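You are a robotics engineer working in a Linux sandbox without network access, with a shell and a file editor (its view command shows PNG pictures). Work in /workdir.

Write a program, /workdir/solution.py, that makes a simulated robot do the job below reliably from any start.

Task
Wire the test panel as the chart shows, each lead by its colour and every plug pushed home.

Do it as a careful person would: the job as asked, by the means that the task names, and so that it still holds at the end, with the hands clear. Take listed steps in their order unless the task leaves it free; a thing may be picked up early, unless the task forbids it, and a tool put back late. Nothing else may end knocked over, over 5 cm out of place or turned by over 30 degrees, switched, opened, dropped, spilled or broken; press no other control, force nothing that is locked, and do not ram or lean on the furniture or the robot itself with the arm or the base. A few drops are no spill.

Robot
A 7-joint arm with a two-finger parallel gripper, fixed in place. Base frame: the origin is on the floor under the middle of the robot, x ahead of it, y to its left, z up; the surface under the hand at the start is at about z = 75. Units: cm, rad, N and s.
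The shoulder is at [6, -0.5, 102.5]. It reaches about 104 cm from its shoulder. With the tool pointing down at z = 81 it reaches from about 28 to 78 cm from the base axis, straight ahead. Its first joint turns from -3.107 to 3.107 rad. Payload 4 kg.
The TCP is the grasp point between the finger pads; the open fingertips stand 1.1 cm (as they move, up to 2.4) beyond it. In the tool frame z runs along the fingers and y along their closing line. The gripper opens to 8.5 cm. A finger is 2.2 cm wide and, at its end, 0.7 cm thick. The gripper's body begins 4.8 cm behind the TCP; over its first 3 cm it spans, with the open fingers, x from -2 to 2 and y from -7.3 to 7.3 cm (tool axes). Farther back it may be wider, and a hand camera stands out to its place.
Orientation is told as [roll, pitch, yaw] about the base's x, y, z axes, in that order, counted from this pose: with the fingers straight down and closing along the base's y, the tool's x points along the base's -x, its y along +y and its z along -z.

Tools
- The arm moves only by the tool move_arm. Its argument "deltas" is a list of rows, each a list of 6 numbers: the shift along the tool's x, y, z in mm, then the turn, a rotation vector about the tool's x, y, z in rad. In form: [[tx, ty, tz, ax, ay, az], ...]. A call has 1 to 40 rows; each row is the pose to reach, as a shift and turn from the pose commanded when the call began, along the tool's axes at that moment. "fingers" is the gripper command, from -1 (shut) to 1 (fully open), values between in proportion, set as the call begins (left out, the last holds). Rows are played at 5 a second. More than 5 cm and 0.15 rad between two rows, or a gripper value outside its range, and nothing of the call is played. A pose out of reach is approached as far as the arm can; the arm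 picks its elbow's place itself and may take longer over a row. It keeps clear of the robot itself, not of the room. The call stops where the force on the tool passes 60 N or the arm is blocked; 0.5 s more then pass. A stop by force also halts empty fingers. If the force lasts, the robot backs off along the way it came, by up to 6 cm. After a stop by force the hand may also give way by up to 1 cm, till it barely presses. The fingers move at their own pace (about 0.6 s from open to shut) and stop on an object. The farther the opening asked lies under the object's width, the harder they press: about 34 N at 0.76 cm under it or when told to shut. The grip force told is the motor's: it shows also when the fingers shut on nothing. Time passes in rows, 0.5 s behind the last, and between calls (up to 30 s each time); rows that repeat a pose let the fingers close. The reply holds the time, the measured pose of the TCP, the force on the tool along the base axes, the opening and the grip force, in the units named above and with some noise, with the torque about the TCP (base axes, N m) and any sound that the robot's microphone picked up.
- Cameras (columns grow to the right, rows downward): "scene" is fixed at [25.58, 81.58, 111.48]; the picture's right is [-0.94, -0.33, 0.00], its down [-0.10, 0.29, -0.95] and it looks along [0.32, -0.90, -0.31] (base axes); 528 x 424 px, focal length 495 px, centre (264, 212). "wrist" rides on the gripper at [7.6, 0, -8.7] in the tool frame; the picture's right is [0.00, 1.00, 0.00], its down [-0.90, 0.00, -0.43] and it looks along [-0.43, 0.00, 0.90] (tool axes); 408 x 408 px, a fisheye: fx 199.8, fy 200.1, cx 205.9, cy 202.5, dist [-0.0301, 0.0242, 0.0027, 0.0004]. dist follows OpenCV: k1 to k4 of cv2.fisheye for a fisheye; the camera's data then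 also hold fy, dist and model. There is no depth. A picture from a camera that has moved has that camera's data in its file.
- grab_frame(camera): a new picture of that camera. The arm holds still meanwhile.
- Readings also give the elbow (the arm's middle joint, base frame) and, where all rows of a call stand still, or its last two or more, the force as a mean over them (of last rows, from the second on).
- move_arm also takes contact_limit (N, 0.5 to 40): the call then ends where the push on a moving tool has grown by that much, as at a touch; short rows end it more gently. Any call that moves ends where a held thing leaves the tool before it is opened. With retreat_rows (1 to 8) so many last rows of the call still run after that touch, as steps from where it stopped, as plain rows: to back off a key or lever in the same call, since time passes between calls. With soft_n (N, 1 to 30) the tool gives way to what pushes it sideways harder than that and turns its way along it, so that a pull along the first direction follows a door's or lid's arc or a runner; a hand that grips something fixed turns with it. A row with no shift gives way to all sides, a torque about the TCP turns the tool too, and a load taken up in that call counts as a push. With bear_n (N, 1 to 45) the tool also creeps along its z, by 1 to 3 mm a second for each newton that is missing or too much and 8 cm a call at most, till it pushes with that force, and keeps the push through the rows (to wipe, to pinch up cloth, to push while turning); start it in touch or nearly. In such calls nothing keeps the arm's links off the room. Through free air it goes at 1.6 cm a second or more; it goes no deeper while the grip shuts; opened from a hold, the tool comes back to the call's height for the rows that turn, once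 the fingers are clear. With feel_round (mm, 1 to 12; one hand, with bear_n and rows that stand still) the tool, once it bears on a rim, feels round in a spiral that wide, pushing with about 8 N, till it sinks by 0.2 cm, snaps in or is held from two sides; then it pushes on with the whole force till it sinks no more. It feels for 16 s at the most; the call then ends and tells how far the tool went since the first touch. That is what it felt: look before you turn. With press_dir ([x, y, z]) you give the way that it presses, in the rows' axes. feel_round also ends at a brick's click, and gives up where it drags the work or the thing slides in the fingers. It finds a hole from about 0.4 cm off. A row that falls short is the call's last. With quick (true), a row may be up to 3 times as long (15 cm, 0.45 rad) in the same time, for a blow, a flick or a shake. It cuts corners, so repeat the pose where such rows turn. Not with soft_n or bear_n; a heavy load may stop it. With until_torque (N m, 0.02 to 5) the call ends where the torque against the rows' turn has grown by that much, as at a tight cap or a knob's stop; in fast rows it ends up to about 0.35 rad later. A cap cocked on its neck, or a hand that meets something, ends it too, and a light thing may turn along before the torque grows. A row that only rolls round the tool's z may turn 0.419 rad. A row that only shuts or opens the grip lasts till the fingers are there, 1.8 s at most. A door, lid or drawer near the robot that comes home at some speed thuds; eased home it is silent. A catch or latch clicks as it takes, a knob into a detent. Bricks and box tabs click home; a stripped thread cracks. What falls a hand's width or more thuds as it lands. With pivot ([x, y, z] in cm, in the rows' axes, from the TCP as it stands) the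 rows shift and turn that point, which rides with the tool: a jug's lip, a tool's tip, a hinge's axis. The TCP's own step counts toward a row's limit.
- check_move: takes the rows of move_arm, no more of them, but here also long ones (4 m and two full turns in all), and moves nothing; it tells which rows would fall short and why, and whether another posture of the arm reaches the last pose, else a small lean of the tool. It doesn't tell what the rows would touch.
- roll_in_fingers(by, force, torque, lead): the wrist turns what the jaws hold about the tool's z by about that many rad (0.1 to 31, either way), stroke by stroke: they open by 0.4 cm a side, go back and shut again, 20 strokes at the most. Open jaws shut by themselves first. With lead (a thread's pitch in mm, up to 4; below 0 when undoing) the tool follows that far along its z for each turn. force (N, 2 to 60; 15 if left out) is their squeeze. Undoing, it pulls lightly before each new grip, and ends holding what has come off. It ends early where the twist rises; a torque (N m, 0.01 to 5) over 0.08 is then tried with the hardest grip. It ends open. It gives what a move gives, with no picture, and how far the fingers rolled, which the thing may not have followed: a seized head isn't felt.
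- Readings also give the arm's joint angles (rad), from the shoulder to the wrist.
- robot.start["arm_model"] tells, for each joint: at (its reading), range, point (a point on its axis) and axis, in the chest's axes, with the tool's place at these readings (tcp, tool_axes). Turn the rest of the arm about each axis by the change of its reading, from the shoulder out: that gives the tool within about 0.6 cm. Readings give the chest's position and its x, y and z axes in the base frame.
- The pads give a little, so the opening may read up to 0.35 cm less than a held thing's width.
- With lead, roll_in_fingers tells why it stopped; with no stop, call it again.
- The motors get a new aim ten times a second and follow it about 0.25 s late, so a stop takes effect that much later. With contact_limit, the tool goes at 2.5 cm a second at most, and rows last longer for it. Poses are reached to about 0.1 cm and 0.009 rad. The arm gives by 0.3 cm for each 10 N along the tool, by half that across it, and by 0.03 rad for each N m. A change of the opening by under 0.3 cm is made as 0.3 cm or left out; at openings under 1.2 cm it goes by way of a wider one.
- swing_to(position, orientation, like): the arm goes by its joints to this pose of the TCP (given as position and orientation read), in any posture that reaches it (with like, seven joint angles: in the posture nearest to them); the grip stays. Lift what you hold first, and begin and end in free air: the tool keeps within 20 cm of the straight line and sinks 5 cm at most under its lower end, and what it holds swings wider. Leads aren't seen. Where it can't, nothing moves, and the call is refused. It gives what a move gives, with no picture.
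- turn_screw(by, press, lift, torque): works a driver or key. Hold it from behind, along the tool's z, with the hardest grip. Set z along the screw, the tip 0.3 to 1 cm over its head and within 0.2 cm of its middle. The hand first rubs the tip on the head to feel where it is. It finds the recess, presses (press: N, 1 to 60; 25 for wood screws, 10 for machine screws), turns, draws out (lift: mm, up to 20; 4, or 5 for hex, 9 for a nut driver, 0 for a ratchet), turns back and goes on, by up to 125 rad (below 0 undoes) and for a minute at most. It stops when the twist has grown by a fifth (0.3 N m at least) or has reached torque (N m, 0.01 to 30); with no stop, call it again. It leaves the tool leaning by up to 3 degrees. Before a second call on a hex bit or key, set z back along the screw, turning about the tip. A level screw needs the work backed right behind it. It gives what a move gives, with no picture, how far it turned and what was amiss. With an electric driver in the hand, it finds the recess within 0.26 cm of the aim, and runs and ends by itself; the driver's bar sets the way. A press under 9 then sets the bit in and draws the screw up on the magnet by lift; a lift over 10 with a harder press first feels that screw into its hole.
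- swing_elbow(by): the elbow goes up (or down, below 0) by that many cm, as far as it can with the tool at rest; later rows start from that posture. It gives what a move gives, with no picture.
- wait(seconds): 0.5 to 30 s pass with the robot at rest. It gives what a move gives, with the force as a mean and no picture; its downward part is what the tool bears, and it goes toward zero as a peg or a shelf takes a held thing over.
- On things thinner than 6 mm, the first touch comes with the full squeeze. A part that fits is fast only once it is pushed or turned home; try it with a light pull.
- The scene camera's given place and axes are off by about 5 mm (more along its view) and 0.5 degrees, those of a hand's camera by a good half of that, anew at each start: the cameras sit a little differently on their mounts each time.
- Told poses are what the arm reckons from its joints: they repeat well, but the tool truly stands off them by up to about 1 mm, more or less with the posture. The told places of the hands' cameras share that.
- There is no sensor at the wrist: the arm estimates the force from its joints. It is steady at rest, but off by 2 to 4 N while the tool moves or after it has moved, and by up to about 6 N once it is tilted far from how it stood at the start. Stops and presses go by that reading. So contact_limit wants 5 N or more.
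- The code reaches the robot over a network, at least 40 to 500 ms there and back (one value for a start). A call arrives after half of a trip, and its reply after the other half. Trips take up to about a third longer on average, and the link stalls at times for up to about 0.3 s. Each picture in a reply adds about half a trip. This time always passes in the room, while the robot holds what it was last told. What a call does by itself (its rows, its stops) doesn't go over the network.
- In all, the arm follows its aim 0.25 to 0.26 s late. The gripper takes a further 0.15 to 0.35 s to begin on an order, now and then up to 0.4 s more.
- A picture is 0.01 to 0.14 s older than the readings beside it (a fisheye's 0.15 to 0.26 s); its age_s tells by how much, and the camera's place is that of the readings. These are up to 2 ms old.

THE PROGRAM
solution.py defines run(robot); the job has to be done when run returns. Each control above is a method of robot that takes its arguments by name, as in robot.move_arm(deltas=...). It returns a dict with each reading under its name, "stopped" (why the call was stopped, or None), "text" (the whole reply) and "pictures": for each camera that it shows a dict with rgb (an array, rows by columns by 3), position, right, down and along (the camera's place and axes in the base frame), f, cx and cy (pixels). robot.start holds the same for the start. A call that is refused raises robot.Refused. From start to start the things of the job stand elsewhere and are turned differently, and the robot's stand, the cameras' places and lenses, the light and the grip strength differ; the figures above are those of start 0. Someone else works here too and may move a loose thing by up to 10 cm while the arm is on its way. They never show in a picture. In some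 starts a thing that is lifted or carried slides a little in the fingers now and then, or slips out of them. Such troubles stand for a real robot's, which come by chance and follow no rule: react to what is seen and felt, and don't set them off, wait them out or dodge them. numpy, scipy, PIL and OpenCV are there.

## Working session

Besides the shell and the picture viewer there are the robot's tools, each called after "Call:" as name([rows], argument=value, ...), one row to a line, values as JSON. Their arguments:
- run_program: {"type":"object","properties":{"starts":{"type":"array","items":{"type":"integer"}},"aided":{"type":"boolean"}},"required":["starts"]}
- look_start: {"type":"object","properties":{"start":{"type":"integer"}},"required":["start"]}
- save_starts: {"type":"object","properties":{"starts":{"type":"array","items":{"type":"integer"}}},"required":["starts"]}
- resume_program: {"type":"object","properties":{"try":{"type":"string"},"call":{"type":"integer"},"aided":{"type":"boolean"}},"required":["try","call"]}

Start 0 reads:
time: 0.0
position: [50.01, -18.33, 102.49]
orientation: [0.0, 0.0, 0.002]
contact_force: [0.0, 0.0, 0.0]
moment: [0.0, 0.0, 0.0]
width: 8.52
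grip_force: 0.1
joint angles: [0.054, 0.471, 0.721, 1.41, -0.311, 1.374, -2.468]
elbow: [25.48, 0.39, 139.78]
chest position: [0.0, -0.0, 102.48]
chest axes: [[1.0, 0.0004, 0.0], [-0.0004, 1.0, 0.0], [0.0, 0.0, 1.0]]
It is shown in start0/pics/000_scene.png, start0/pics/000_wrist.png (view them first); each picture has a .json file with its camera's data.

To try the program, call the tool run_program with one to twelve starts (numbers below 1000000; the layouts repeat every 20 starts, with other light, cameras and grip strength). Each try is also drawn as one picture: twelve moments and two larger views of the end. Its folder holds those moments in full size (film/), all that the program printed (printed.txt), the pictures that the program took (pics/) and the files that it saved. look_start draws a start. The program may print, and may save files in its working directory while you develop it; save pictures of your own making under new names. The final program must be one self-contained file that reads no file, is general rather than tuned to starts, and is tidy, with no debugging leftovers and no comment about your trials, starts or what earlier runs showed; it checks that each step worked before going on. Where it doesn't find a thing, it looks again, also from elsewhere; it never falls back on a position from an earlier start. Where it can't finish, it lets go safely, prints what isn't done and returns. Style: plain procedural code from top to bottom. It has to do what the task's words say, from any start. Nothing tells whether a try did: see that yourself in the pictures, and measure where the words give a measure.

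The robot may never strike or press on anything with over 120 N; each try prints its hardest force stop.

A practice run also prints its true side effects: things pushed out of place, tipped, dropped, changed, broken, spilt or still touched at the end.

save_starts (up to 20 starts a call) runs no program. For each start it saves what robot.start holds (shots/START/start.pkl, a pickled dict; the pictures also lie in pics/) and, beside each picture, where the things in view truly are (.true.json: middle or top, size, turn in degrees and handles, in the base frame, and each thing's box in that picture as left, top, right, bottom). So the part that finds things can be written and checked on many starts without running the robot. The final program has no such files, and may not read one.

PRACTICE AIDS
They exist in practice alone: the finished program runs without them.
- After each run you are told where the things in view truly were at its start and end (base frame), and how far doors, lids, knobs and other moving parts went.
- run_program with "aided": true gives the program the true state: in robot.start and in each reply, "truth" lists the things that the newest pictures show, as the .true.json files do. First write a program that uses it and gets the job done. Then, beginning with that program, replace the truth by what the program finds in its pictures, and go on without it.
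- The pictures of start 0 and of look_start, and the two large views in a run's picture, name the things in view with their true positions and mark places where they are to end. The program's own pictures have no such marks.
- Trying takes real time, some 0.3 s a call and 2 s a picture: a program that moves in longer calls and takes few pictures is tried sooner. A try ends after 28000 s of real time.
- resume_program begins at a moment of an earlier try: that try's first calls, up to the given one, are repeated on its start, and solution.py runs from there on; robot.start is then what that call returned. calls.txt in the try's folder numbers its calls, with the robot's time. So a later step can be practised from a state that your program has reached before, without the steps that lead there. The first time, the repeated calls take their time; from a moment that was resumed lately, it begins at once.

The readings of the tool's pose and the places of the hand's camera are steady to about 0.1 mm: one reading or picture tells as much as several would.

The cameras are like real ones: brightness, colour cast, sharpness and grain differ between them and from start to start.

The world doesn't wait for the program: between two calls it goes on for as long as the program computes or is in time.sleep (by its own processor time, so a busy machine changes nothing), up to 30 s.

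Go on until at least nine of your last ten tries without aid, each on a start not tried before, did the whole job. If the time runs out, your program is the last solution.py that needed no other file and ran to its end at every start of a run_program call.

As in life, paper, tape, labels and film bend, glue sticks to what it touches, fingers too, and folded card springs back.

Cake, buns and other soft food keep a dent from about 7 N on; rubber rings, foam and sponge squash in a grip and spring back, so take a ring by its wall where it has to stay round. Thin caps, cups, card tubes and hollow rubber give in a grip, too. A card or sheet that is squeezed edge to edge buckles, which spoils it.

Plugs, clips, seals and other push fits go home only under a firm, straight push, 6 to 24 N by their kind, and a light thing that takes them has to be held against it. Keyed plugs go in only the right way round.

```bash
cd /workdir; ls -laR . | head -50; cat start0/pics/*.json; nproc; python3 -c "import cv2, scipy, numpy; print(cv2.__version__, scipy.__version__, numpy.__version__)"
```

```text
.:
total 16
drwxr-xr-x  4 agent agent 4096 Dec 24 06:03 .
drwxr-xr-x 22 root  root  4096 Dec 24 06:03 ..
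drwxr-xr-x  2 agent agent 4096 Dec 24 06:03 pics
drwxr-xr-x  3 agent agent 4096 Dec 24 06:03 start0

./pics:
total 8
drwxr-xr-x 2 agent agent 4096 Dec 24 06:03 .
drwxr-xr-x 4 agent agent 4096 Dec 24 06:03 ..

./start0:
total 12
drwxr-xr-x 3 agent agent 4096 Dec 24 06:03 .
drwxr-xr-x 4 agent agent 4096 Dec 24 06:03 ..
drwxr-xr-x 2 agent agent 4096 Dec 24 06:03 pics

./start0/pics:
total 620
drwxr-xr-x 2 agent agent   4096 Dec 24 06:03 .
drwxr-xr-x 3 agent agent   4096 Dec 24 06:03 ..
-rw-r--r-- 1 agent agent    197 Jan  1  1970 000_scene.json
-rw-r--r-- 1 agent agent 340639 Jan  1  1970 000_scene.png
-rw-r--r-- 1 agent agent    270 Jan  1  1970 000_wrist.json
-rw-r--r-- 1 agent agent 271027 Jan  1  1970 000_wrist.png
{"position": [25.58, 81.58, 111.48], "right": [-0.9423, -0.3347, 0.0], "down": [-0.1032, 0.2905, -0.9513], "along": [0.3184, -0.8964, -0.3083], "f": 494.9, "cx": 264.0, "cy": 212.0, "age_s": 0.104}{"position": [42.33, -18.34, 111.06], "right": [0.0001, 1.0, 0.0003], "down": [0.9028, -0.0003, 0.4301], "along": [0.4301, 0.0003, -0.9028], "f": 199.8, "cx": 205.9, "cy": 202.5, "fy": 200.1, "dist": [-0.0301, 0.0242, 0.0027, 0.0004], "model": "fisheye", "age_s": 0.205}2
4.12.0 1.16.1 2.3.5
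```

View /workdir/start0/pics/000_scene.png

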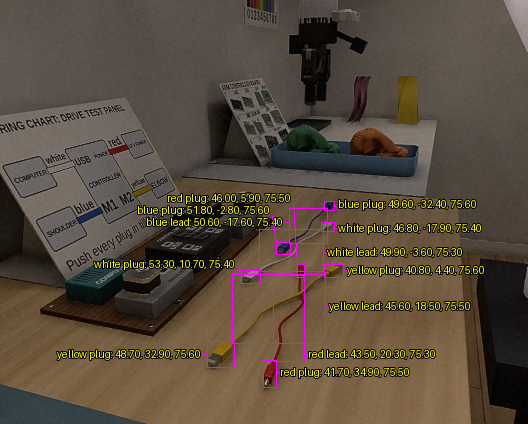

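View /workdir/start0/pics/000_wrist.png

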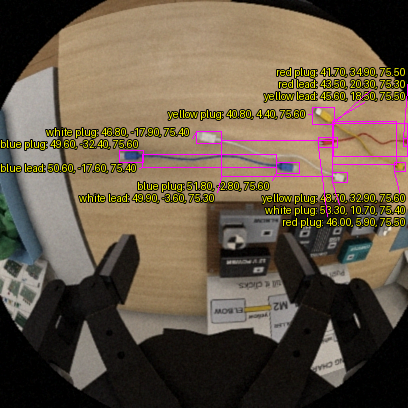

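Call:
save_starts(starts=[0,1,2,3,4,5,6,7,8,9,10,11,12,13,14,15,16,17,18,19])

```text
shots/0: start.pkl, pics/000_scene.true.json, pics/000_wrist.true.json
shots/1: start.pkl, pics/000_scene.true.json, pics/000_wrist.true.json
shots/2: start.pkl, pics/000_scene.true.json, pics/000_wrist.true.json
shots/3: start.pkl, pics/000_scene.true.json, pics/000_wrist.true.json
shots/4: start.pkl, pics/000_scene.true.json, pics/000_wrist.true.json
shots/5: start.pkl, pics/000_scene.true.json, pics/000_wrist.true.json
shots/6: start.pkl, pics/000_scene.true.json, pics/000_wrist.true.json
shots/7: start.pkl, pics/000_scene.true.json, pics/000_wrist.true.json
shots/8: start.pkl, pics/000_scene.true.json, pics/000_wrist.true.json
shots/9: start.pkl, pics/000_scene.true.json, pics/000_wrist.true.json
shots/10: start.pkl, pics/000_scene.true.json, pics/000_wrist.true.json
shots/11: start.pkl, pics/000_scene.true.json, pics/000_wrist.true.json
shots/12: start.pkl, pics/000_scene.true.json, pics/000_wrist.true.json
shots/13: start.pkl, pics/000_scene.true.json, pics/000_wrist.true.json
shots/14: start.pkl, pics/000_scene.true.json, pics/000_wrist.true.json
shots/15: start.pkl, pics/000_scene.true.json, pics/000_wrist.true.json
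shots/16: start.pkl, pics/000_scene.true.json, pics/000_wrist.true.json
shots/17: start.pkl, pics/000_scene.true.json, pics/000_wrist.true.json
shots/18: start.pkl, pics/000_scene.true.json, pics/000_wrist.true.json
shots/19: start.pkl, pics/000_scene.true.json, pics/000_wrist.true.json
```

Call:
look_start(start=1)

```text
time: 0.0
position: [42.83, 16.77, 101.11]
orientation: [0.0, 0.0, 0.0]
contact_force: [0.0, 0.0, 0.0]
moment: [0.0, 0.0, 0.0]
width: 8.53
grip_force: 0.0
joint angles: [-0.106, 0.349, -0.723, 1.646, 0.241, 1.239, 2.477]
elbow: [19.8, -2.2, 142.19]
chest position: [-0.0, 0.0, 102.47]
chest axes: [[1.0, 0.0004, 0.0], [-0.0004, 1.0, 0.0], [0.0, 0.0, 1.0]]
pictures: runs/002_start1/pics/000_scene.png, runs/002_start1/pics/000_wrist.png
```

```bash
cd /workdir; cat shots/0/pics/*.true.json; echo; python3 -c "
import pickle
d=pickle.load(open('shots/0/start.pkl','rb'))
for k,v in d.items():
    if k!='pictures': print(k,v)
print({k:list(v.keys()) for k,v in d['pictures'].items()})
"
python3 -c "
from PIL import Image
import glob
for cam in ['scene','wrist']:
  for part in range(2):
    ims=[Image.open(f'shots/{i}/pics/000_{cam}.png') for i in range(part*10,part*10+10)]
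    w,h=ims[0].size
    M=Image.new('RGB',(w*4,h*3))
    for i,im in enumerate(ims): M.paste(im,((i%4)*w,(i//4)*h))
    M.save(f'pics/m_{cam}{part}.png')
"
```

```text
{"time_s": 0.0, "things": [{"name": "blue lead", "centre": [50.6, -17.6, 75.4], "corners": [[49.7, -30.1, 75.6], [49.7, -30.1, 75.6], [51.6, -5.0, 75.6], [51.6, -5.0, 75.6]], "top_z": 75.7, "box": [289, 208, 327, 243]}, {"name": "blue plug", "centre": [51.8, -2.8, 75.6], "size": [1.5, 1.2, 4.9], "yaw": -4.0, "tilt": 90, "foot_top_z": [75.0, 76.2], "box": [276, 242, 290, 254]}, {"name": "blue plug", "centre": [49.6, -32.4, 75.6], "size": [1.5, 1.2, 4.9], "yaw": -4.0, "tilt": 90, "foot_top_z": [75.0, 76.2], "box": [324, 201, 334, 210]}, {"name": "yellow lead", "centre": [45.6, 18.5, 75.5], "corners": [[41.7, 6.5, 75.6], [41.7, 6.5, 75.6], [48.4, 30.7, 75.6], [48.4, 30.7, 75.6]], "top_z": 75.7, "box": [232, 274, 325, 343]}, {"name": "yellow plug", "centre": [48.7, 32.9, 75.6], "size": [1.5, 1.2, 4.9], "yaw": -8.0, "tilt": 90, "foot_top_z": [75.0, 76.2], "box": [207, 341, 234, 367]}, {"name": "yellow plug", "centre": [40.8, 4.4, 75.6], "size": [1.5, 1.2, 4.9], "yaw": -21.0, "tilt": 90, "foot_top_z": [75.0, 76.2], "box": [324, 264, 343, 277]}, {"name": "white lead", "centre": [49.9, -3.6, 75.3], "corners": [[47.2, -15.9, 75.4], [47.2, -15.9, 75.4], [52.8, 8.7, 75.4], [52.8, 8.7, 75.4]], "top_z": 75.5, "box": [259, 229, 323, 271]}, {"name": "white plug", "centre": [53.3, 10.7, 75.4], "size": [1.6, 0.9, 4.5], "yaw": -13.0, "tilt": 90, "foot_top_z": [75.0, 75.9], "box": [241, 270, 260, 283]}, {"name": "white plug", "centre": [46.8, -17.9, 75.4], "size": [1.6, 0.9, 4.5], "yaw": -13.0, "tilt": 90, "foot_top_z": [75.0, 75.9], "box": [321, 222, 334, 231]}, {"name": "red lead", "centre": [43.5, 20.3, 75.3], "corners":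 [[41.9, 32.8, 75.5], [45.5, 7.9, 75.5], [45.5, 7.9, 75.5], [41.9, 32.8, 75.5]], "top_z": 75.6, "box": [273, 275, 304, 361]}, {"name": "red plug", "centre": [41.7, 34.9, 75.5], "size": [1.1, 1.1, 4.6], "yaw": 6.0, "tilt": 90, "foot_top_z": [75.0, 76.1], "box": [263, 360, 276, 387]}, {"name": "red plug", "centre": [46.0, 5.9, 75.5], "size": [1.1, 1.1, 4.6], "yaw": 13.0, "tilt": 90, "foot_top_z": [75.0, 76.1], "box": [297, 264, 304, 277]}]}{"time_s": 0.0, "things": [{"name": "blue lead", "centre": [50.6, -17.6, 75.4], "corners": [[49.7, -30.1, 75.6], [49.7, -30.1, 75.6], [51.6, -5.0, 75.6], [51.6, -5.0, 75.6]], "top_z": 75.7, "box": [142, 154, 276, 167]}, {"name": "blue plug", "centre": [51.8, -2.8, 75.6], "size": [1.5, 1.2, 4.9], "yaw": -4.0, "tilt": 90, "foot_top_z": [75.0, 76.2], "box": [276, 162, 299, 173]}, {"name": "blue plug", "centre": [49.6, -32.4, 75.6], "size": [1.5, 1.2, 4.9], "yaw": -4.0, "tilt": 90, "foot_top_z": [75.0, 76.2], "box": [119, 150, 143, 162]}, {"name": "yellow lead", "centre": [45.6, 18.5, 75.5], "corners": [[41.7, 6.5, 75.6], [41.7, 6.5, 75.6], [48.4, 30.7, 75.6], [48.4, 30.7, 75.6]], "top_z": 75.7, "box": [332, 121, 396, 164]}, {"name": "yellow plug", "centre": [48.7, 32.9, 75.6], "size": [1.5, 1.2, 4.9], "yaw": -8.0, "tilt": 90, "foot_top_z": [75.0, 76.2], "box": [394, 162, 405, 171]}, {"name": "yellow plug", "centre": [40.8, 4.4, 75.6], "size": [1.5, 1.2, 4.9], "yaw": -21.0, "tilt": 90, "foot_top_z": [75.0, 76.2], "box": [312, 107, 334, 124]}, {"name": "white lead", "centre": [49.9, -3.6, 75.3], "corners": [[47.2, -15.9, 75.4], [47.2, -15.9, 75.4], [52.8, 8.7, 75.4], [52.8, 8.7, 75.4]], "top_z": 75.5, "box": [221, 140, 332, 176]}, {"name": "white plug", "centre": [53.3, 10.7, 75.4], "size": [1.6, 0.9, 4.5], "yaw": -13.0, "tilt": 90, "foot_top_z":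 [75.0, 75.9], "box": [332, 172, 347, 182]}, {"name": "white plug", "centre": [46.8, -17.9, 75.4], "size": [1.6, 0.9, 4.5], "yaw": -13.0, "tilt": 90, "foot_top_z": [75.0, 75.9], "box": [196, 131, 221, 143]}, {"name": "red lead", "centre": [43.5, 20.3, 75.3], "corners": [[41.9, 32.8, 75.5], [45.5, 7.9, 75.5], [45.5, 7.9, 75.5], [41.9, 32.8, 75.5]], "top_z": 75.6, "box": [333, 123, 407, 156]}, {"name": "red plug", "centre": [41.7, 34.9, 75.5], "size": [1.1, 1.1, 4.6], "yaw": 6.0, "tilt": 90, "foot_top_z": [75.0, 76.1], "box": [403, 138, 413, 146]}, {"name": "red plug", "centre": [46.0, 5.9, 75.5], "size": [1.1, 1.1, 4.6], "yaw": 13.0, "tilt": 90, "foot_top_z": [75.0, 76.1], "box": [318, 137, 337, 147]}]}
stopped None
text time: 0.0
position: [50.01, -18.33, 102.49]
orientation: [0.0, 0.0, 0.002]
contact_force: [0.0, 0.0, 0.0]
moment: [0.0, 0.0, 0.0]
width: 8.52
grip_force: 0.1
joint angles: [0.054, 0.471, 0.721, 1.41, -0.311, 1.374, -2.468]
elbow: [25.48, 0.39, 139.78]
chest position: [0.0, -0.0, 102.48]
chest axes: [[1.0, 0.0004, 0.0], [-0.0004, 1.0, 0.0], [0.0, 0.0, 1.0]]
time 0.0
position [50.01, -18.33, 102.49]
orientation [0.0, 0.0, 0.002]
contact_force [0.0, 0.0, 0.0]
moment [0.0, 0.0, 0.0]
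width 8.52
grip_force 0.1
joint angles [0.054, 0.471, 0.721, 1.41, -0.311, 1.374, -2.468]
elbow [25.48, 0.39, 139.78]
chest position [0.0, -0.0, 102.48]
chest axes [[1.0, 0.0004, 0.0], [-0.0004, 1.0, 0.0], [0.0, 0.0, 1.0]]
arm_model {'at': [0.05341, 0.47194, 0.72047, 1.41075, -0.31049, 1.3741, -2.46807], 'range': [[-3.05433, 3.05433], [-2.19911, 2.19911], [-3.05433, 3.05433], [0.03491, 2.53073], [-3.05433, 3.05433], [-2.04204, 2.04204], [-3.05433, 3.05433]], 'point': [[6.0, 0.0, -12.84], [6.03, -0.54, 0.0], [15.61, -0.66, 18.74], [25.51, 0.35, 37.29], [41.85, -11.9, 33.02], [49.98, -18.36, 30.95], [49.99, -18.35, 14.21]], 'axis': [[0.0, 0.0, 1.0], [-0.0534, 0.9986, 0.0], [-0.454, -0.0243, -0.8907], [0.5467, 0.7818, -0.3], [-0.7669, 0.6113, 0.1954], [0.6232, 0.782, -0.0003], [0.0001, 0.0003, 1.0]], 'slides': [False, False, False, False, False, False, False], 'tcp': [49.99, -18.35, 0.0], 'tool_axes': [[-1.0, -0.0007, 0.0001], [-0.0007, 1.0, -0.0003], [-0.0001, -0.0003, -1.0]]}
{'scene': ['position', 'right', 'down', 'along', 'f', 'cx', 'cy', 'age_s', 'rgb'], 'wrist': ['position', 'right', 'down', 'along', 'f', 'cx', 'cy', 'fy', 'dist', 'model', 'age_s', 'rgb']}
```

View /workdir/pics/m_scene0.png

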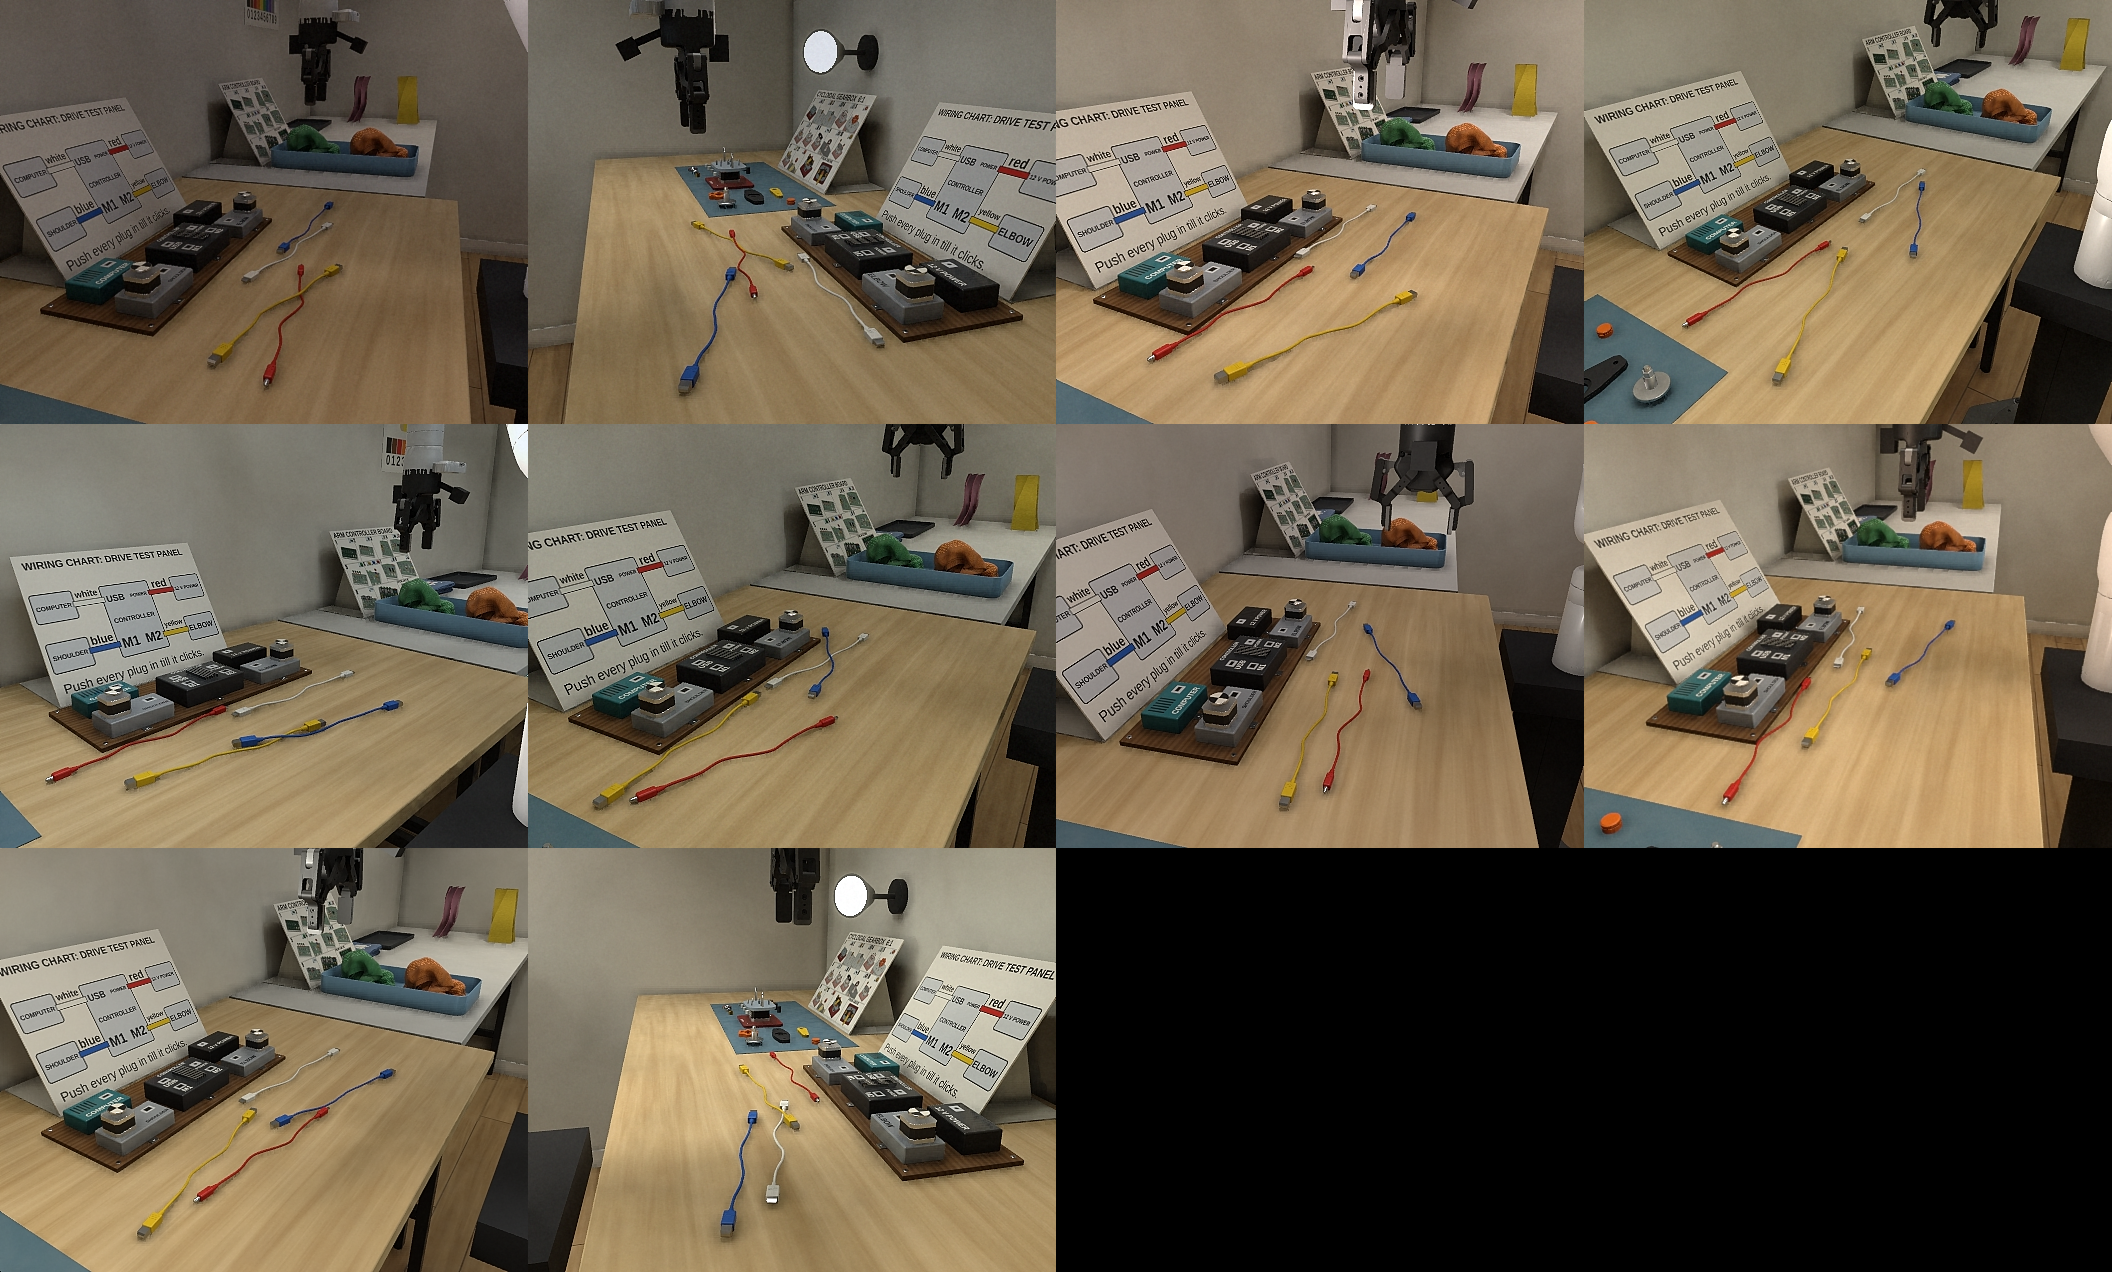

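View /workdir/pics/m_wrist0.png

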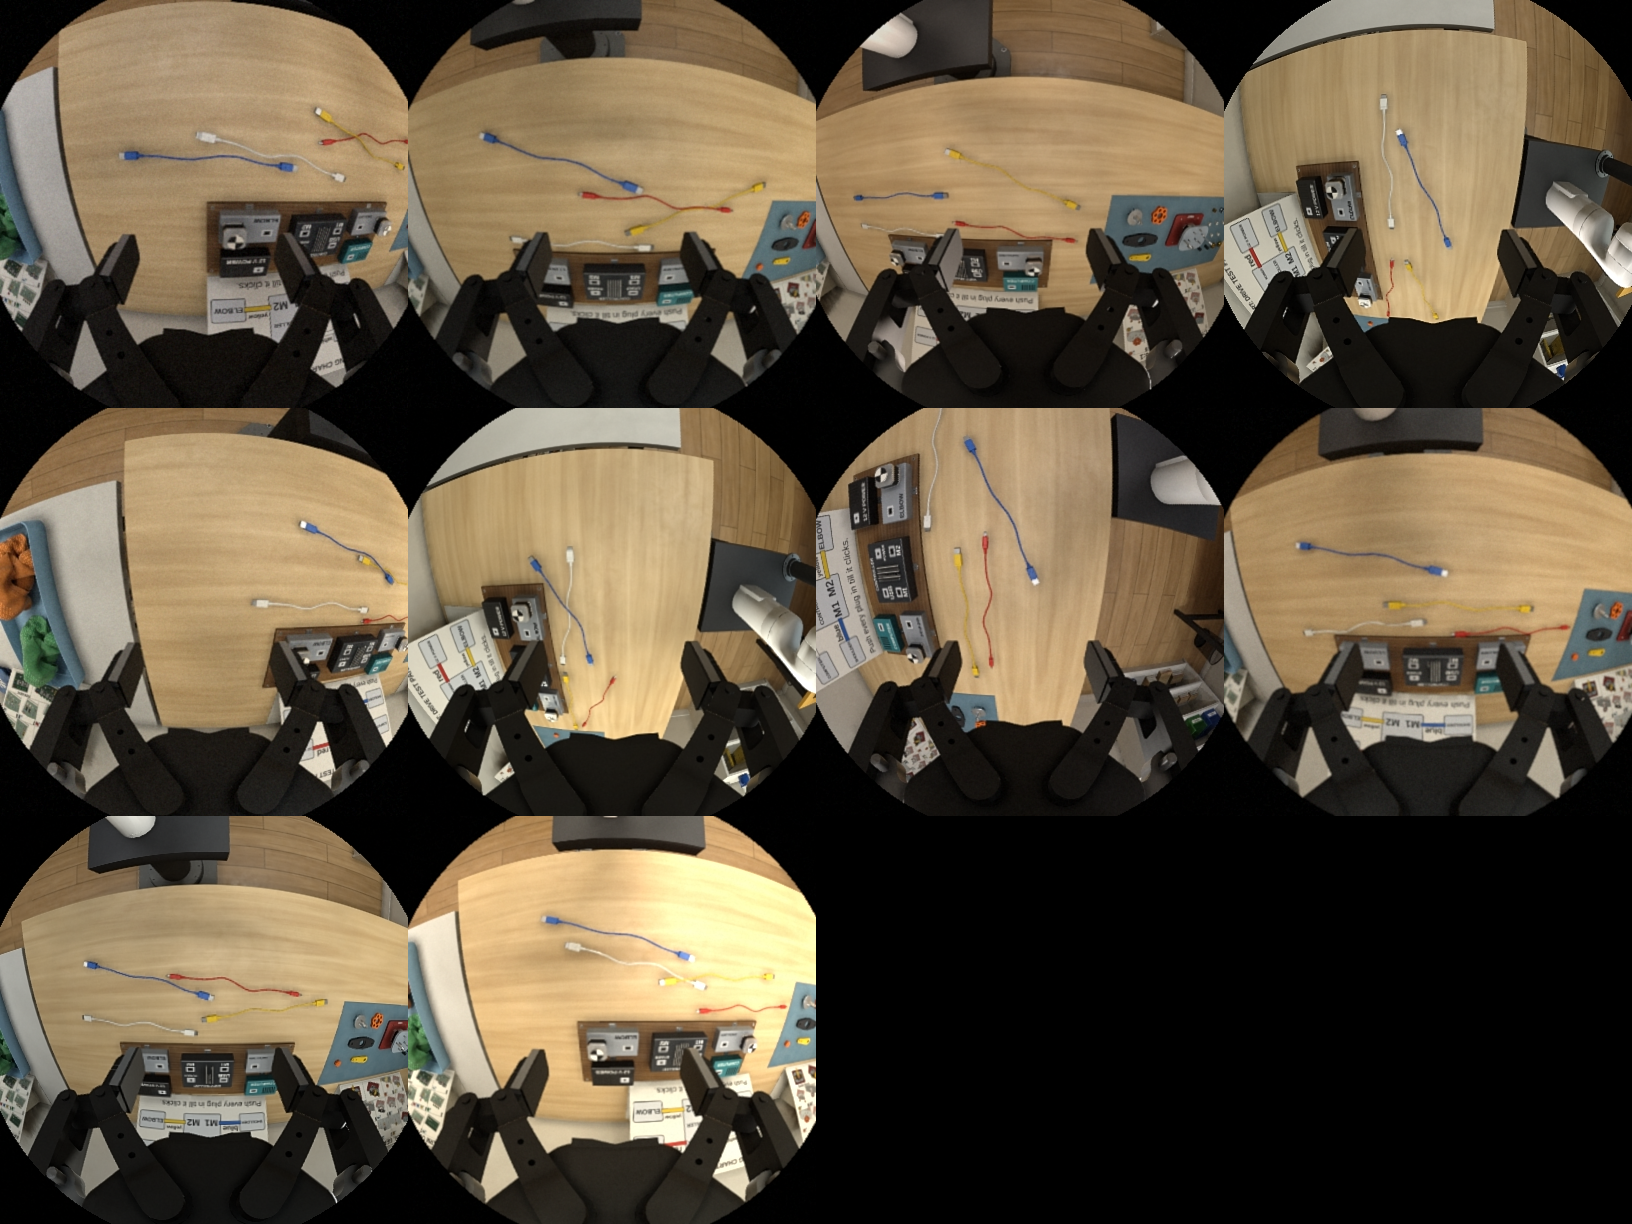

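View /workdir/pics/m_scene1.png

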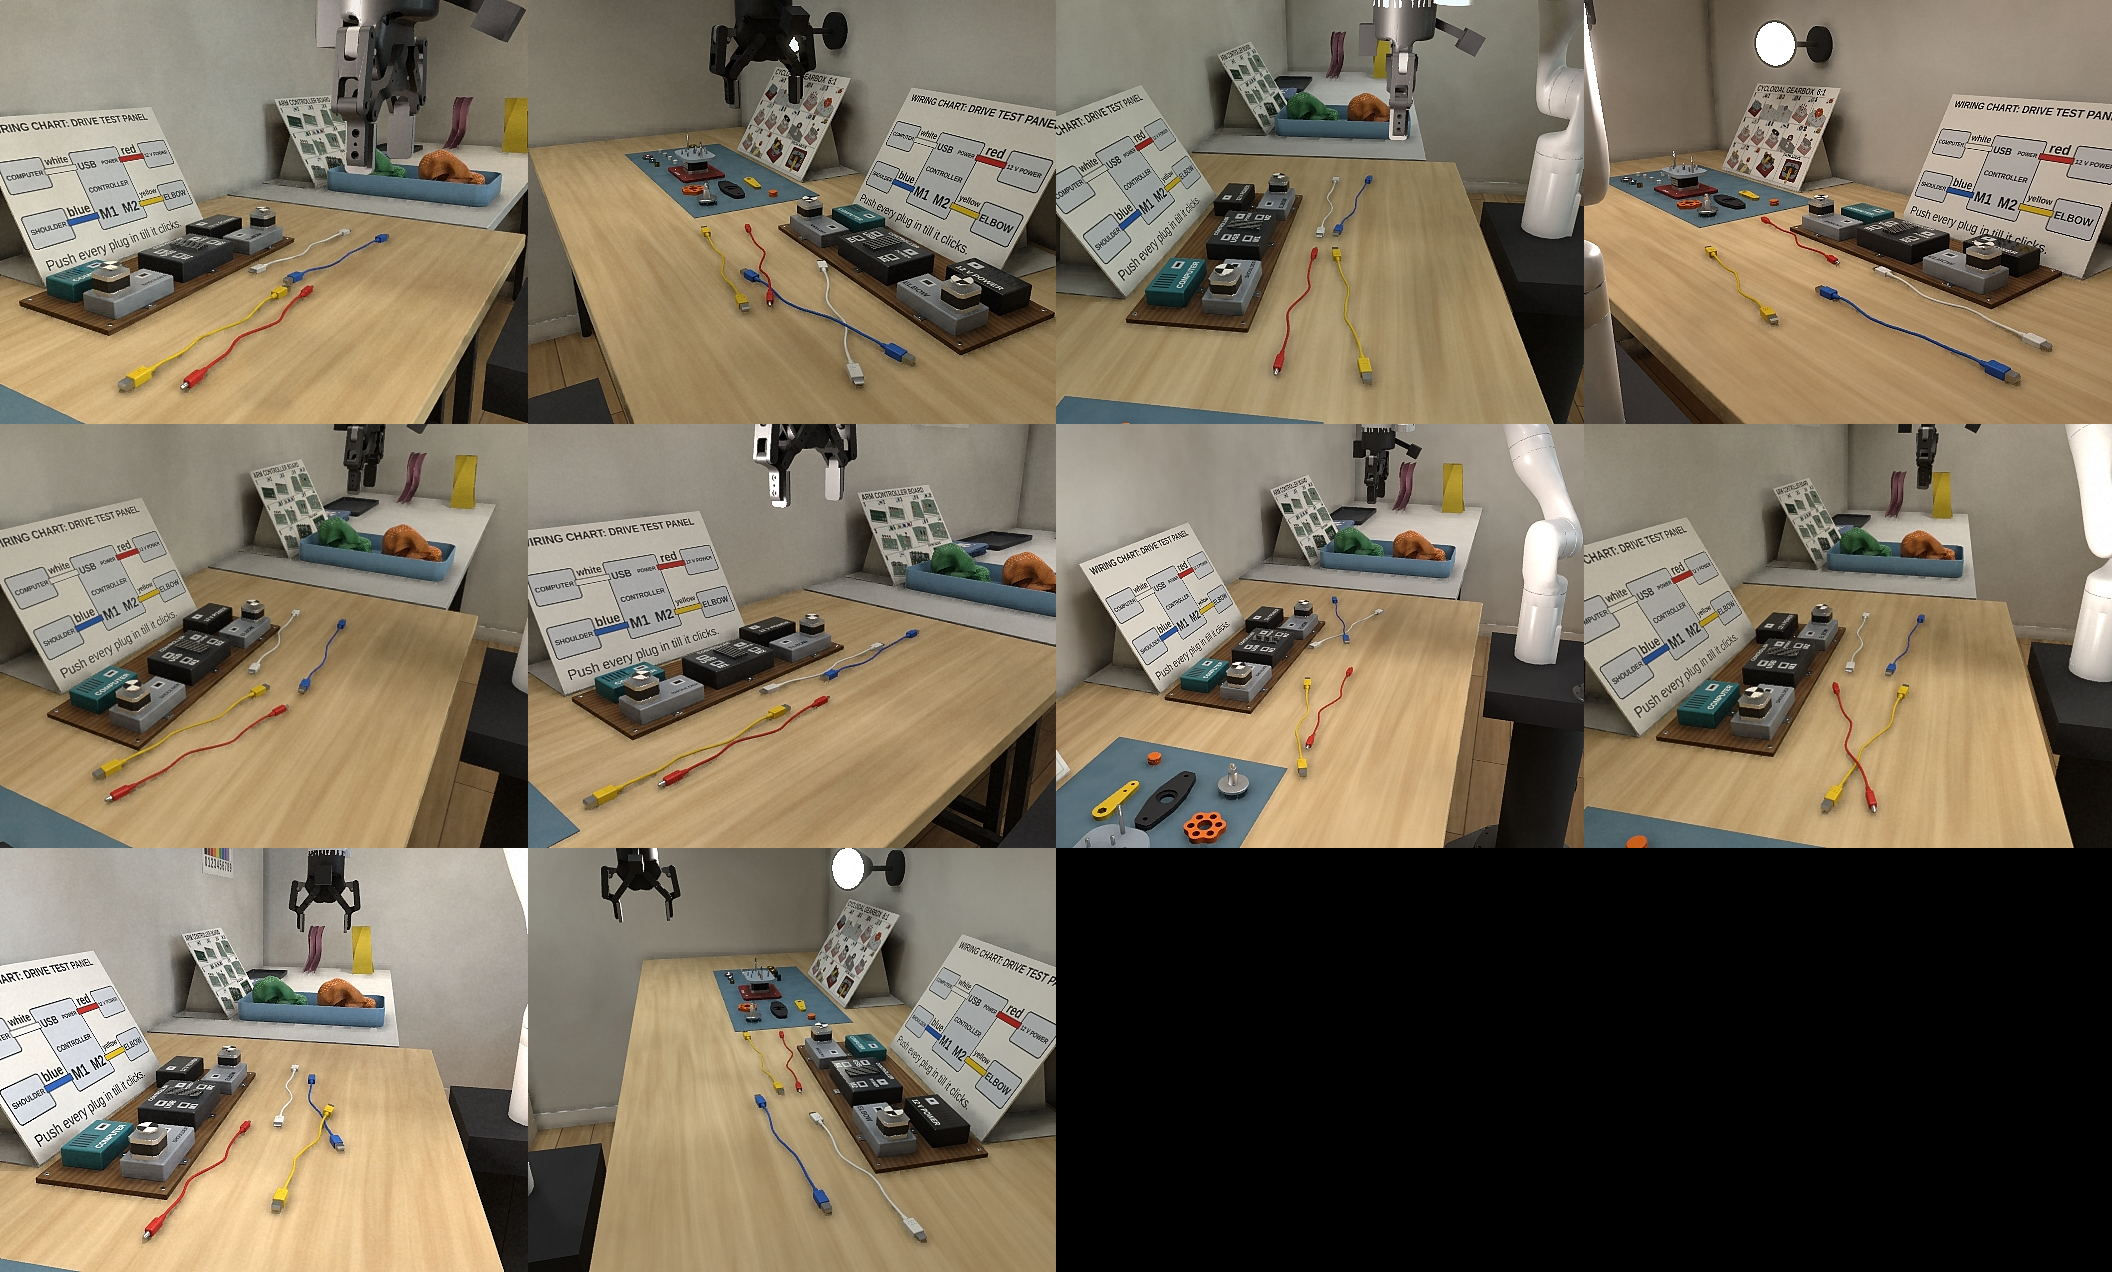

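View /workdir/pics/m_wrist1.png

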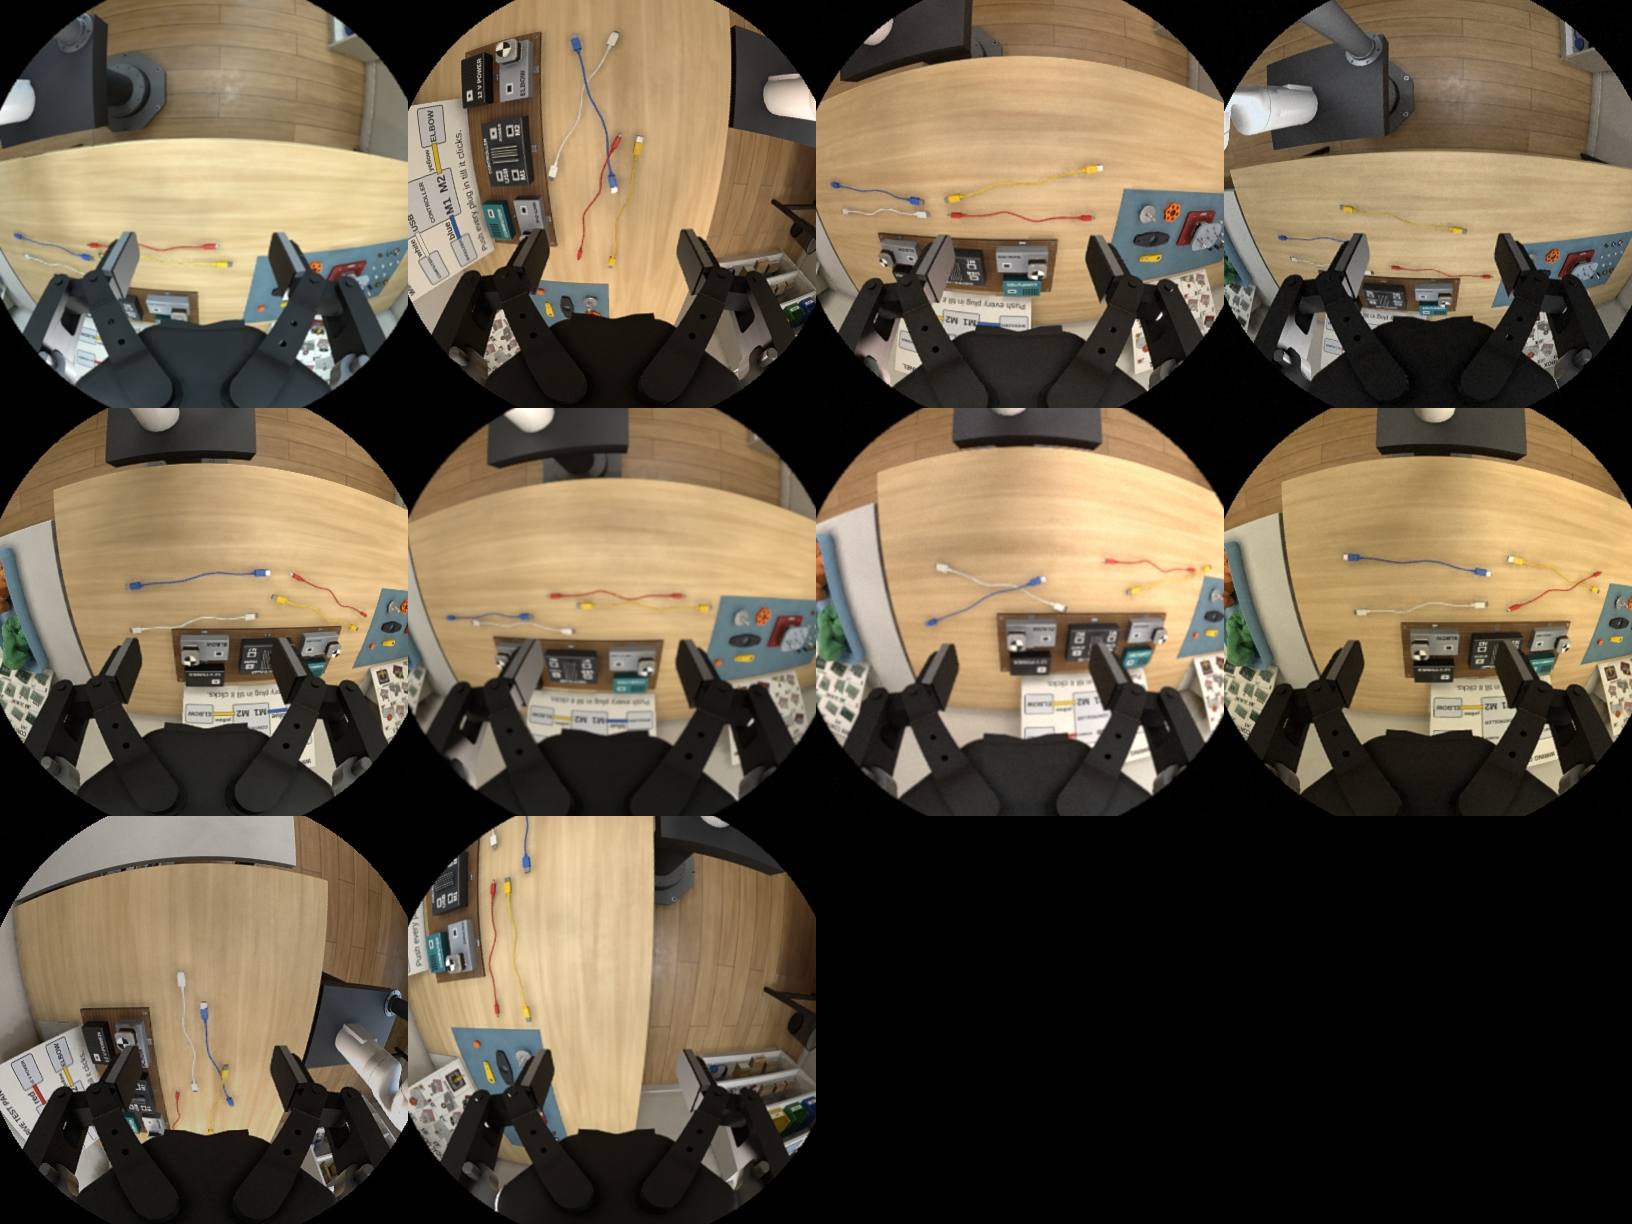

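```bash
cd /workdir; python3 -c "
import json,pickle
for i in range(20):
    d=pickle.load(open(f'shots/{i}/start.pkl','rb'))
    T={}
    for c in ['scene','wrist']:
        for t in json.load(open(f'shots/{i}/pics/000_{c}.true.json'))['things']:
            if 'lead' in t['name']: continue
            T[(t['name'],tuple(t['centre']))]=t
    print(i,d['position'],d['orientation'],d['joint angles'],d['chest position'])
    print('    ',' '.join(f\"{k[0][:3]}({k[1][0]:.0f},{k[1][1]:.0f},{k[1][2]};{t.get('yaw'):.0f})\" for k,t in sorted(T.items())))
"
```

```text
0 [50.01, -18.33, 102.49] [0.0, 0.0, 0.002] [0.054, 0.471, 0.721, 1.41, -0.311, 1.374, -2.468] [0.0, -0.0, 102.48]
     blu(50,-32,75.6;-4) blu(52,-3,75.6;-4) red(42,35,75.5;6) red(46,6,75.5;13) whi(47,-18,75.4;-13) whi(53,11,75.4;-13) yel(41,4,75.6;-21) yel(49,33,75.6;-8)
1 [42.83, 16.77, 101.11] [0.0, 0.0, 0.0] [-0.106, 0.349, -0.723, 1.646, 0.241, 1.239, 2.477] [-0.0, 0.0, 102.47]
     blu(38,-8,75.6;-25) blu(48,20,75.6;-21) red(50,12,75.5;-9) red(53,41,75.5;-6) whi(61,-6,75.4;-3) whi(63,23,75.4;-3) yel(48,49,75.6;20) yel(58,21,75.6;20)
2 [35.68, 28.96, 108.35] [0.0, 0.0, 0.0] [0.721, 0.25, -0.065, 1.449, 0.016, 1.445, 2.356] [-0.0, -0.0, 102.48]
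     blu(46,8,75.6;0) blu(46,-21,75.6;0) red(54,13,75.5;-10) red(59,42,75.5;-10) whi(57,-23,75.4;-4) whi(58,6,75.4;-3) yel(36,14,75.6;-25) yel(49,41,75.6;-25)
3 [-5.98, -37.13, 111.05] [0.0, 0.0, 0.0] [-1.868, 0.183, 0.023, 1.447, -0.005, 1.511, -1.25] [-0.01, -0.03, 102.48]
     blu(-8,-43,75.6;-68) blu(20,-32,75.6;-68) red(28,-49,75.5;-100) red(57,-54,75.5;-100) whi(-16,-47,75.4;-90) whi(13,-47,75.4;-90) yel(28,-44,75.6;-73) yel(57,-35,75.6;-73)
4 [45.17, -33.83, 102.68] [-0.004, 0.0, 0.002] [-0.545, 0.518, 0.295, 1.239, -0.145, 1.401, -2.314] [-0.0, -0.01, 102.49]
     blu(37,-14,75.6;-14) blu(46,14,75.6;-28) red(57,39,75.5;2) red(58,10,75.5;2) whi(53,-22,75.4;-3) whi(55,7,75.4;-3) yel(42,3,75.6;-12) yel(48,32,75.6;-11)
5 [-4.59, -37.35, 110.45] [-0.002, 0.0, 0.002] [-1.852, 0.178, -0.002, 1.471, 0.0, 1.491, -1.288] [0.0, -0.01, 102.47]
     blu(-3,-56,75.6;-58) blu(24,-44,75.6;-80) red(32,-38,75.5;-113) red(59,-49,75.5;-113) whi(-4,-47,75.4;-90) whi(24,-52,75.4;-98) yel(32,-52,75.6;-91) yel(62,-53,75.6;-91)
6 [26.87, -33.03, 105.13] [0.002, 0.0, 0.002] [-1.004, 0.206, 0.009, 1.607, -0.003, 1.328, -2.128] [0.0, 0.01, 102.48]
     blu(2,-43,75.6;-66) blu(29,-31,75.6;-66) red(23,-40,75.5;-91) red(52,-41,75.5;-91) whi(-12,-49,75.4;-96) whi(17,-52,75.4;-96) yel(26,-46,75.6;-89) yel(56,-46,75.6;-89)
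7 [41.47, 10.96, 105.83] [0.0, 0.0, 0.0] [-0.627, 0.429, -1.335, 1.621, 0.421, 1.426, 2.391] [0.01, 0.02, 102.49]
     blu(37,-17,75.6;-14) blu(44,12,75.6;-14) red(58,47,75.5;2) red(58,18,75.5;2) whi(56,8,75.4;7) whi(59,-21,75.4;7) yel(51,3,75.6;-2) yel(52,33,75.6;-2)
8 [42.85, 16.51, 111.08] [0.0, -0.002, 0.0] [-0.003, 0.262, -0.571, 1.391, 0.141, 1.529, 2.583] [-0.0, -0.0, 102.49]
     blu(42,-12,75.6;-17) blu(51,16,75.6;-17) red(46,9,75.5;-7) red(50,38,75.5;-7) whi(57,-17,75.4;-8) whi(61,12,75.4;-8) yel(52,47,75.6;9) yel(57,18,75.6;9)
9 [46.0, 0.58, 109.2] [0.0, -0.002, 0.0] [-0.836, 0.641, -1.573, 1.445, 0.646, 1.672, 2.48] [0.02, -0.0, 102.47]
     blu(36,-12,75.6;-15) blu(43,16,75.6;-15) red(55,52,75.5;3) red(56,23,75.5;3) whi(42,-8,75.4;-16) whi(50,20,75.4;-16) yel(46,42,75.6;6) yel(49,13,75.6;9)
10 [22.59, 43.62, 101.83] [-0.002, 0.0, 0.002] [1.203, 0.401, -0.005, 1.442, 0.003, 1.3, 1.936] [0.01, -0.01, 102.46]
     blu(44,-18,75.6;-8) blu(49,11,75.6;-8) red(43,45,75.5;3) red(44,15,75.5;3) whi(53,-19,75.4;-6) whi(56,10,75.4;-6) yel(47,18,75.6;-2) yel(48,48,75.6;-2)
11 [22.9, -39.87, 105.72] [0.0, -0.002, -0.002] [-1.147, 0.298, 0.038, 1.464, -0.014, 1.377, -1.958] [-0.02, -0.0, 102.48]
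     blu(1,-47,75.6;-75) blu(30,-40,75.6;-79) red(21,-39,75.6;-117) red(49,-49,75.5;-105) whi(0,-40,75.4;-111) whi(27,-52,75.4;-112) yel(22,-35,75.6;-100) yel(51,-40,75.6;-100)
12 [39.26, 32.99, 104.92] [0.002, 0.0, 0.0] [0.785, 0.386, 0.012, 1.363, -0.005, 1.391, 2.368] [0.0, 0.01, 102.49]
     blu(44,-21,75.6;-10) blu(49,8,75.6;-10) out(52,64,77.6;-80) red(53,18,75.5;-1) red(53,48,75.5;-1) whi(53,-20,75.4;0) whi(53,9,75.4;0) yel(42,48,75.6;13) yel(49,19,75.6;13)
13 [19.25, 32.32, 110.45] [0.0, 0.0, 0.0] [1.178, 0.087, 0.0, 1.58, 0.0, 1.475, 1.963] [0.01, -0.01, 102.47]
     blu(45,11,75.6;2) blu(46,-19,75.6;2) red(54,22,75.5;-9) red(59,50,75.5;-9) whi(55,-18,75.4;-4) whi(57,12,75.4;-4) yel(34,10,75.6;-12) yel(40,39,75.6;-12)
14 [40.75, 10.56, 109.95] [0.001, 0.0, 0.0] [-0.672, 0.374, -1.363, 1.531, 0.365, 1.531, 2.45] [0.0, 0.0, 102.49]
     blu(44,23,75.6;6) blu(48,-6,75.6;6) red(45,33,75.5;-20) red(55,60,75.5;-20) whi(56,21,75.4;8) whi(60,-8,75.4;8) yel(51,29,75.6;-17) yel(60,57,75.6;-17)
15 [42.07, 18.14, 110.35] [0.0, 0.0, 0.0] [-0.042, 0.283, -0.691, 1.41, 0.18, 1.513, 2.501] [0.0, -0.01, 102.48]
     blu(57,-5,75.6;2) blu(58,-35,75.6;2) red(52,34,75.5;0) red(52,4,75.5;0) whi(60,-23,75.4;0) whi(61,6,75.4;-5) yel(54,12,75.6;-1) yel(55,42,75.6;-1)
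16 [45.32, 3.17, 110.79] [0.0, -0.002, 0.0] [-0.777, 0.517, -1.431, 1.417, 0.513, 1.635, 2.545] [0.0, 0.0, 102.49]
     blu(51,6,75.6;22) blu(62,-21,75.6;22) red(45,53,75.5;4) red(46,24,75.5;0) whi(47,-16,75.4;-20) whi(57,12,75.4;-20) yel(44,61,75.6;24) yel(53,32,75.6;17)
17 [42.52, -0.91, 110.35] [0.0, -0.002, 0.0] [2.047, -0.579, 1.403, 1.569, 0.572, 1.663, 2.525] [0.01, 0.0, 102.47]
     blu(42,-19,75.6;-7) blu(46,11,75.6;-7) red(44,48,75.6;22) red(55,21,75.5;21) whi(54,11,75.4;4) whi(56,-18,75.4;4) yel(43,19,75.6;-9) yel(49,48,75.6;-12)
18 [-11.95, -41.54, 106.38] [0.002, 0.0, -0.003] [-1.714, 0.351, 0.394, 1.389, -0.133, 1.428, -1.038] [-0.0, -0.01, 102.49]
     blu(-2,-42,75.6;-85) blu(26,-34,75.6;-68) red(24,-50,75.5;-97) red(53,-53,75.5;-97) whi(-9,-47,75.4;-86) whi(20,-45,75.4;-86) yel(14,-37,75.8;-96) yel(44,-40,75.6;-93)
19 [46.49, -22.77, 107.02] [-0.002, -0.002, 0.0] [-0.058, 0.415, 0.721, 1.34, -0.271, 1.484, -2.384] [-0.0, -0.01, 102.49]
     blu(-8,-45,75.6;-83) blu(22,-41,75.6;-83) red(26,-50,75.5;-95) red(55,-52,75.5;-95) whi(-15,-55,75.4;-81) whi(14,-50,75.4;-81) yel(27,-46,75.6;-86) yel(56,-44,75.6;-86)
```

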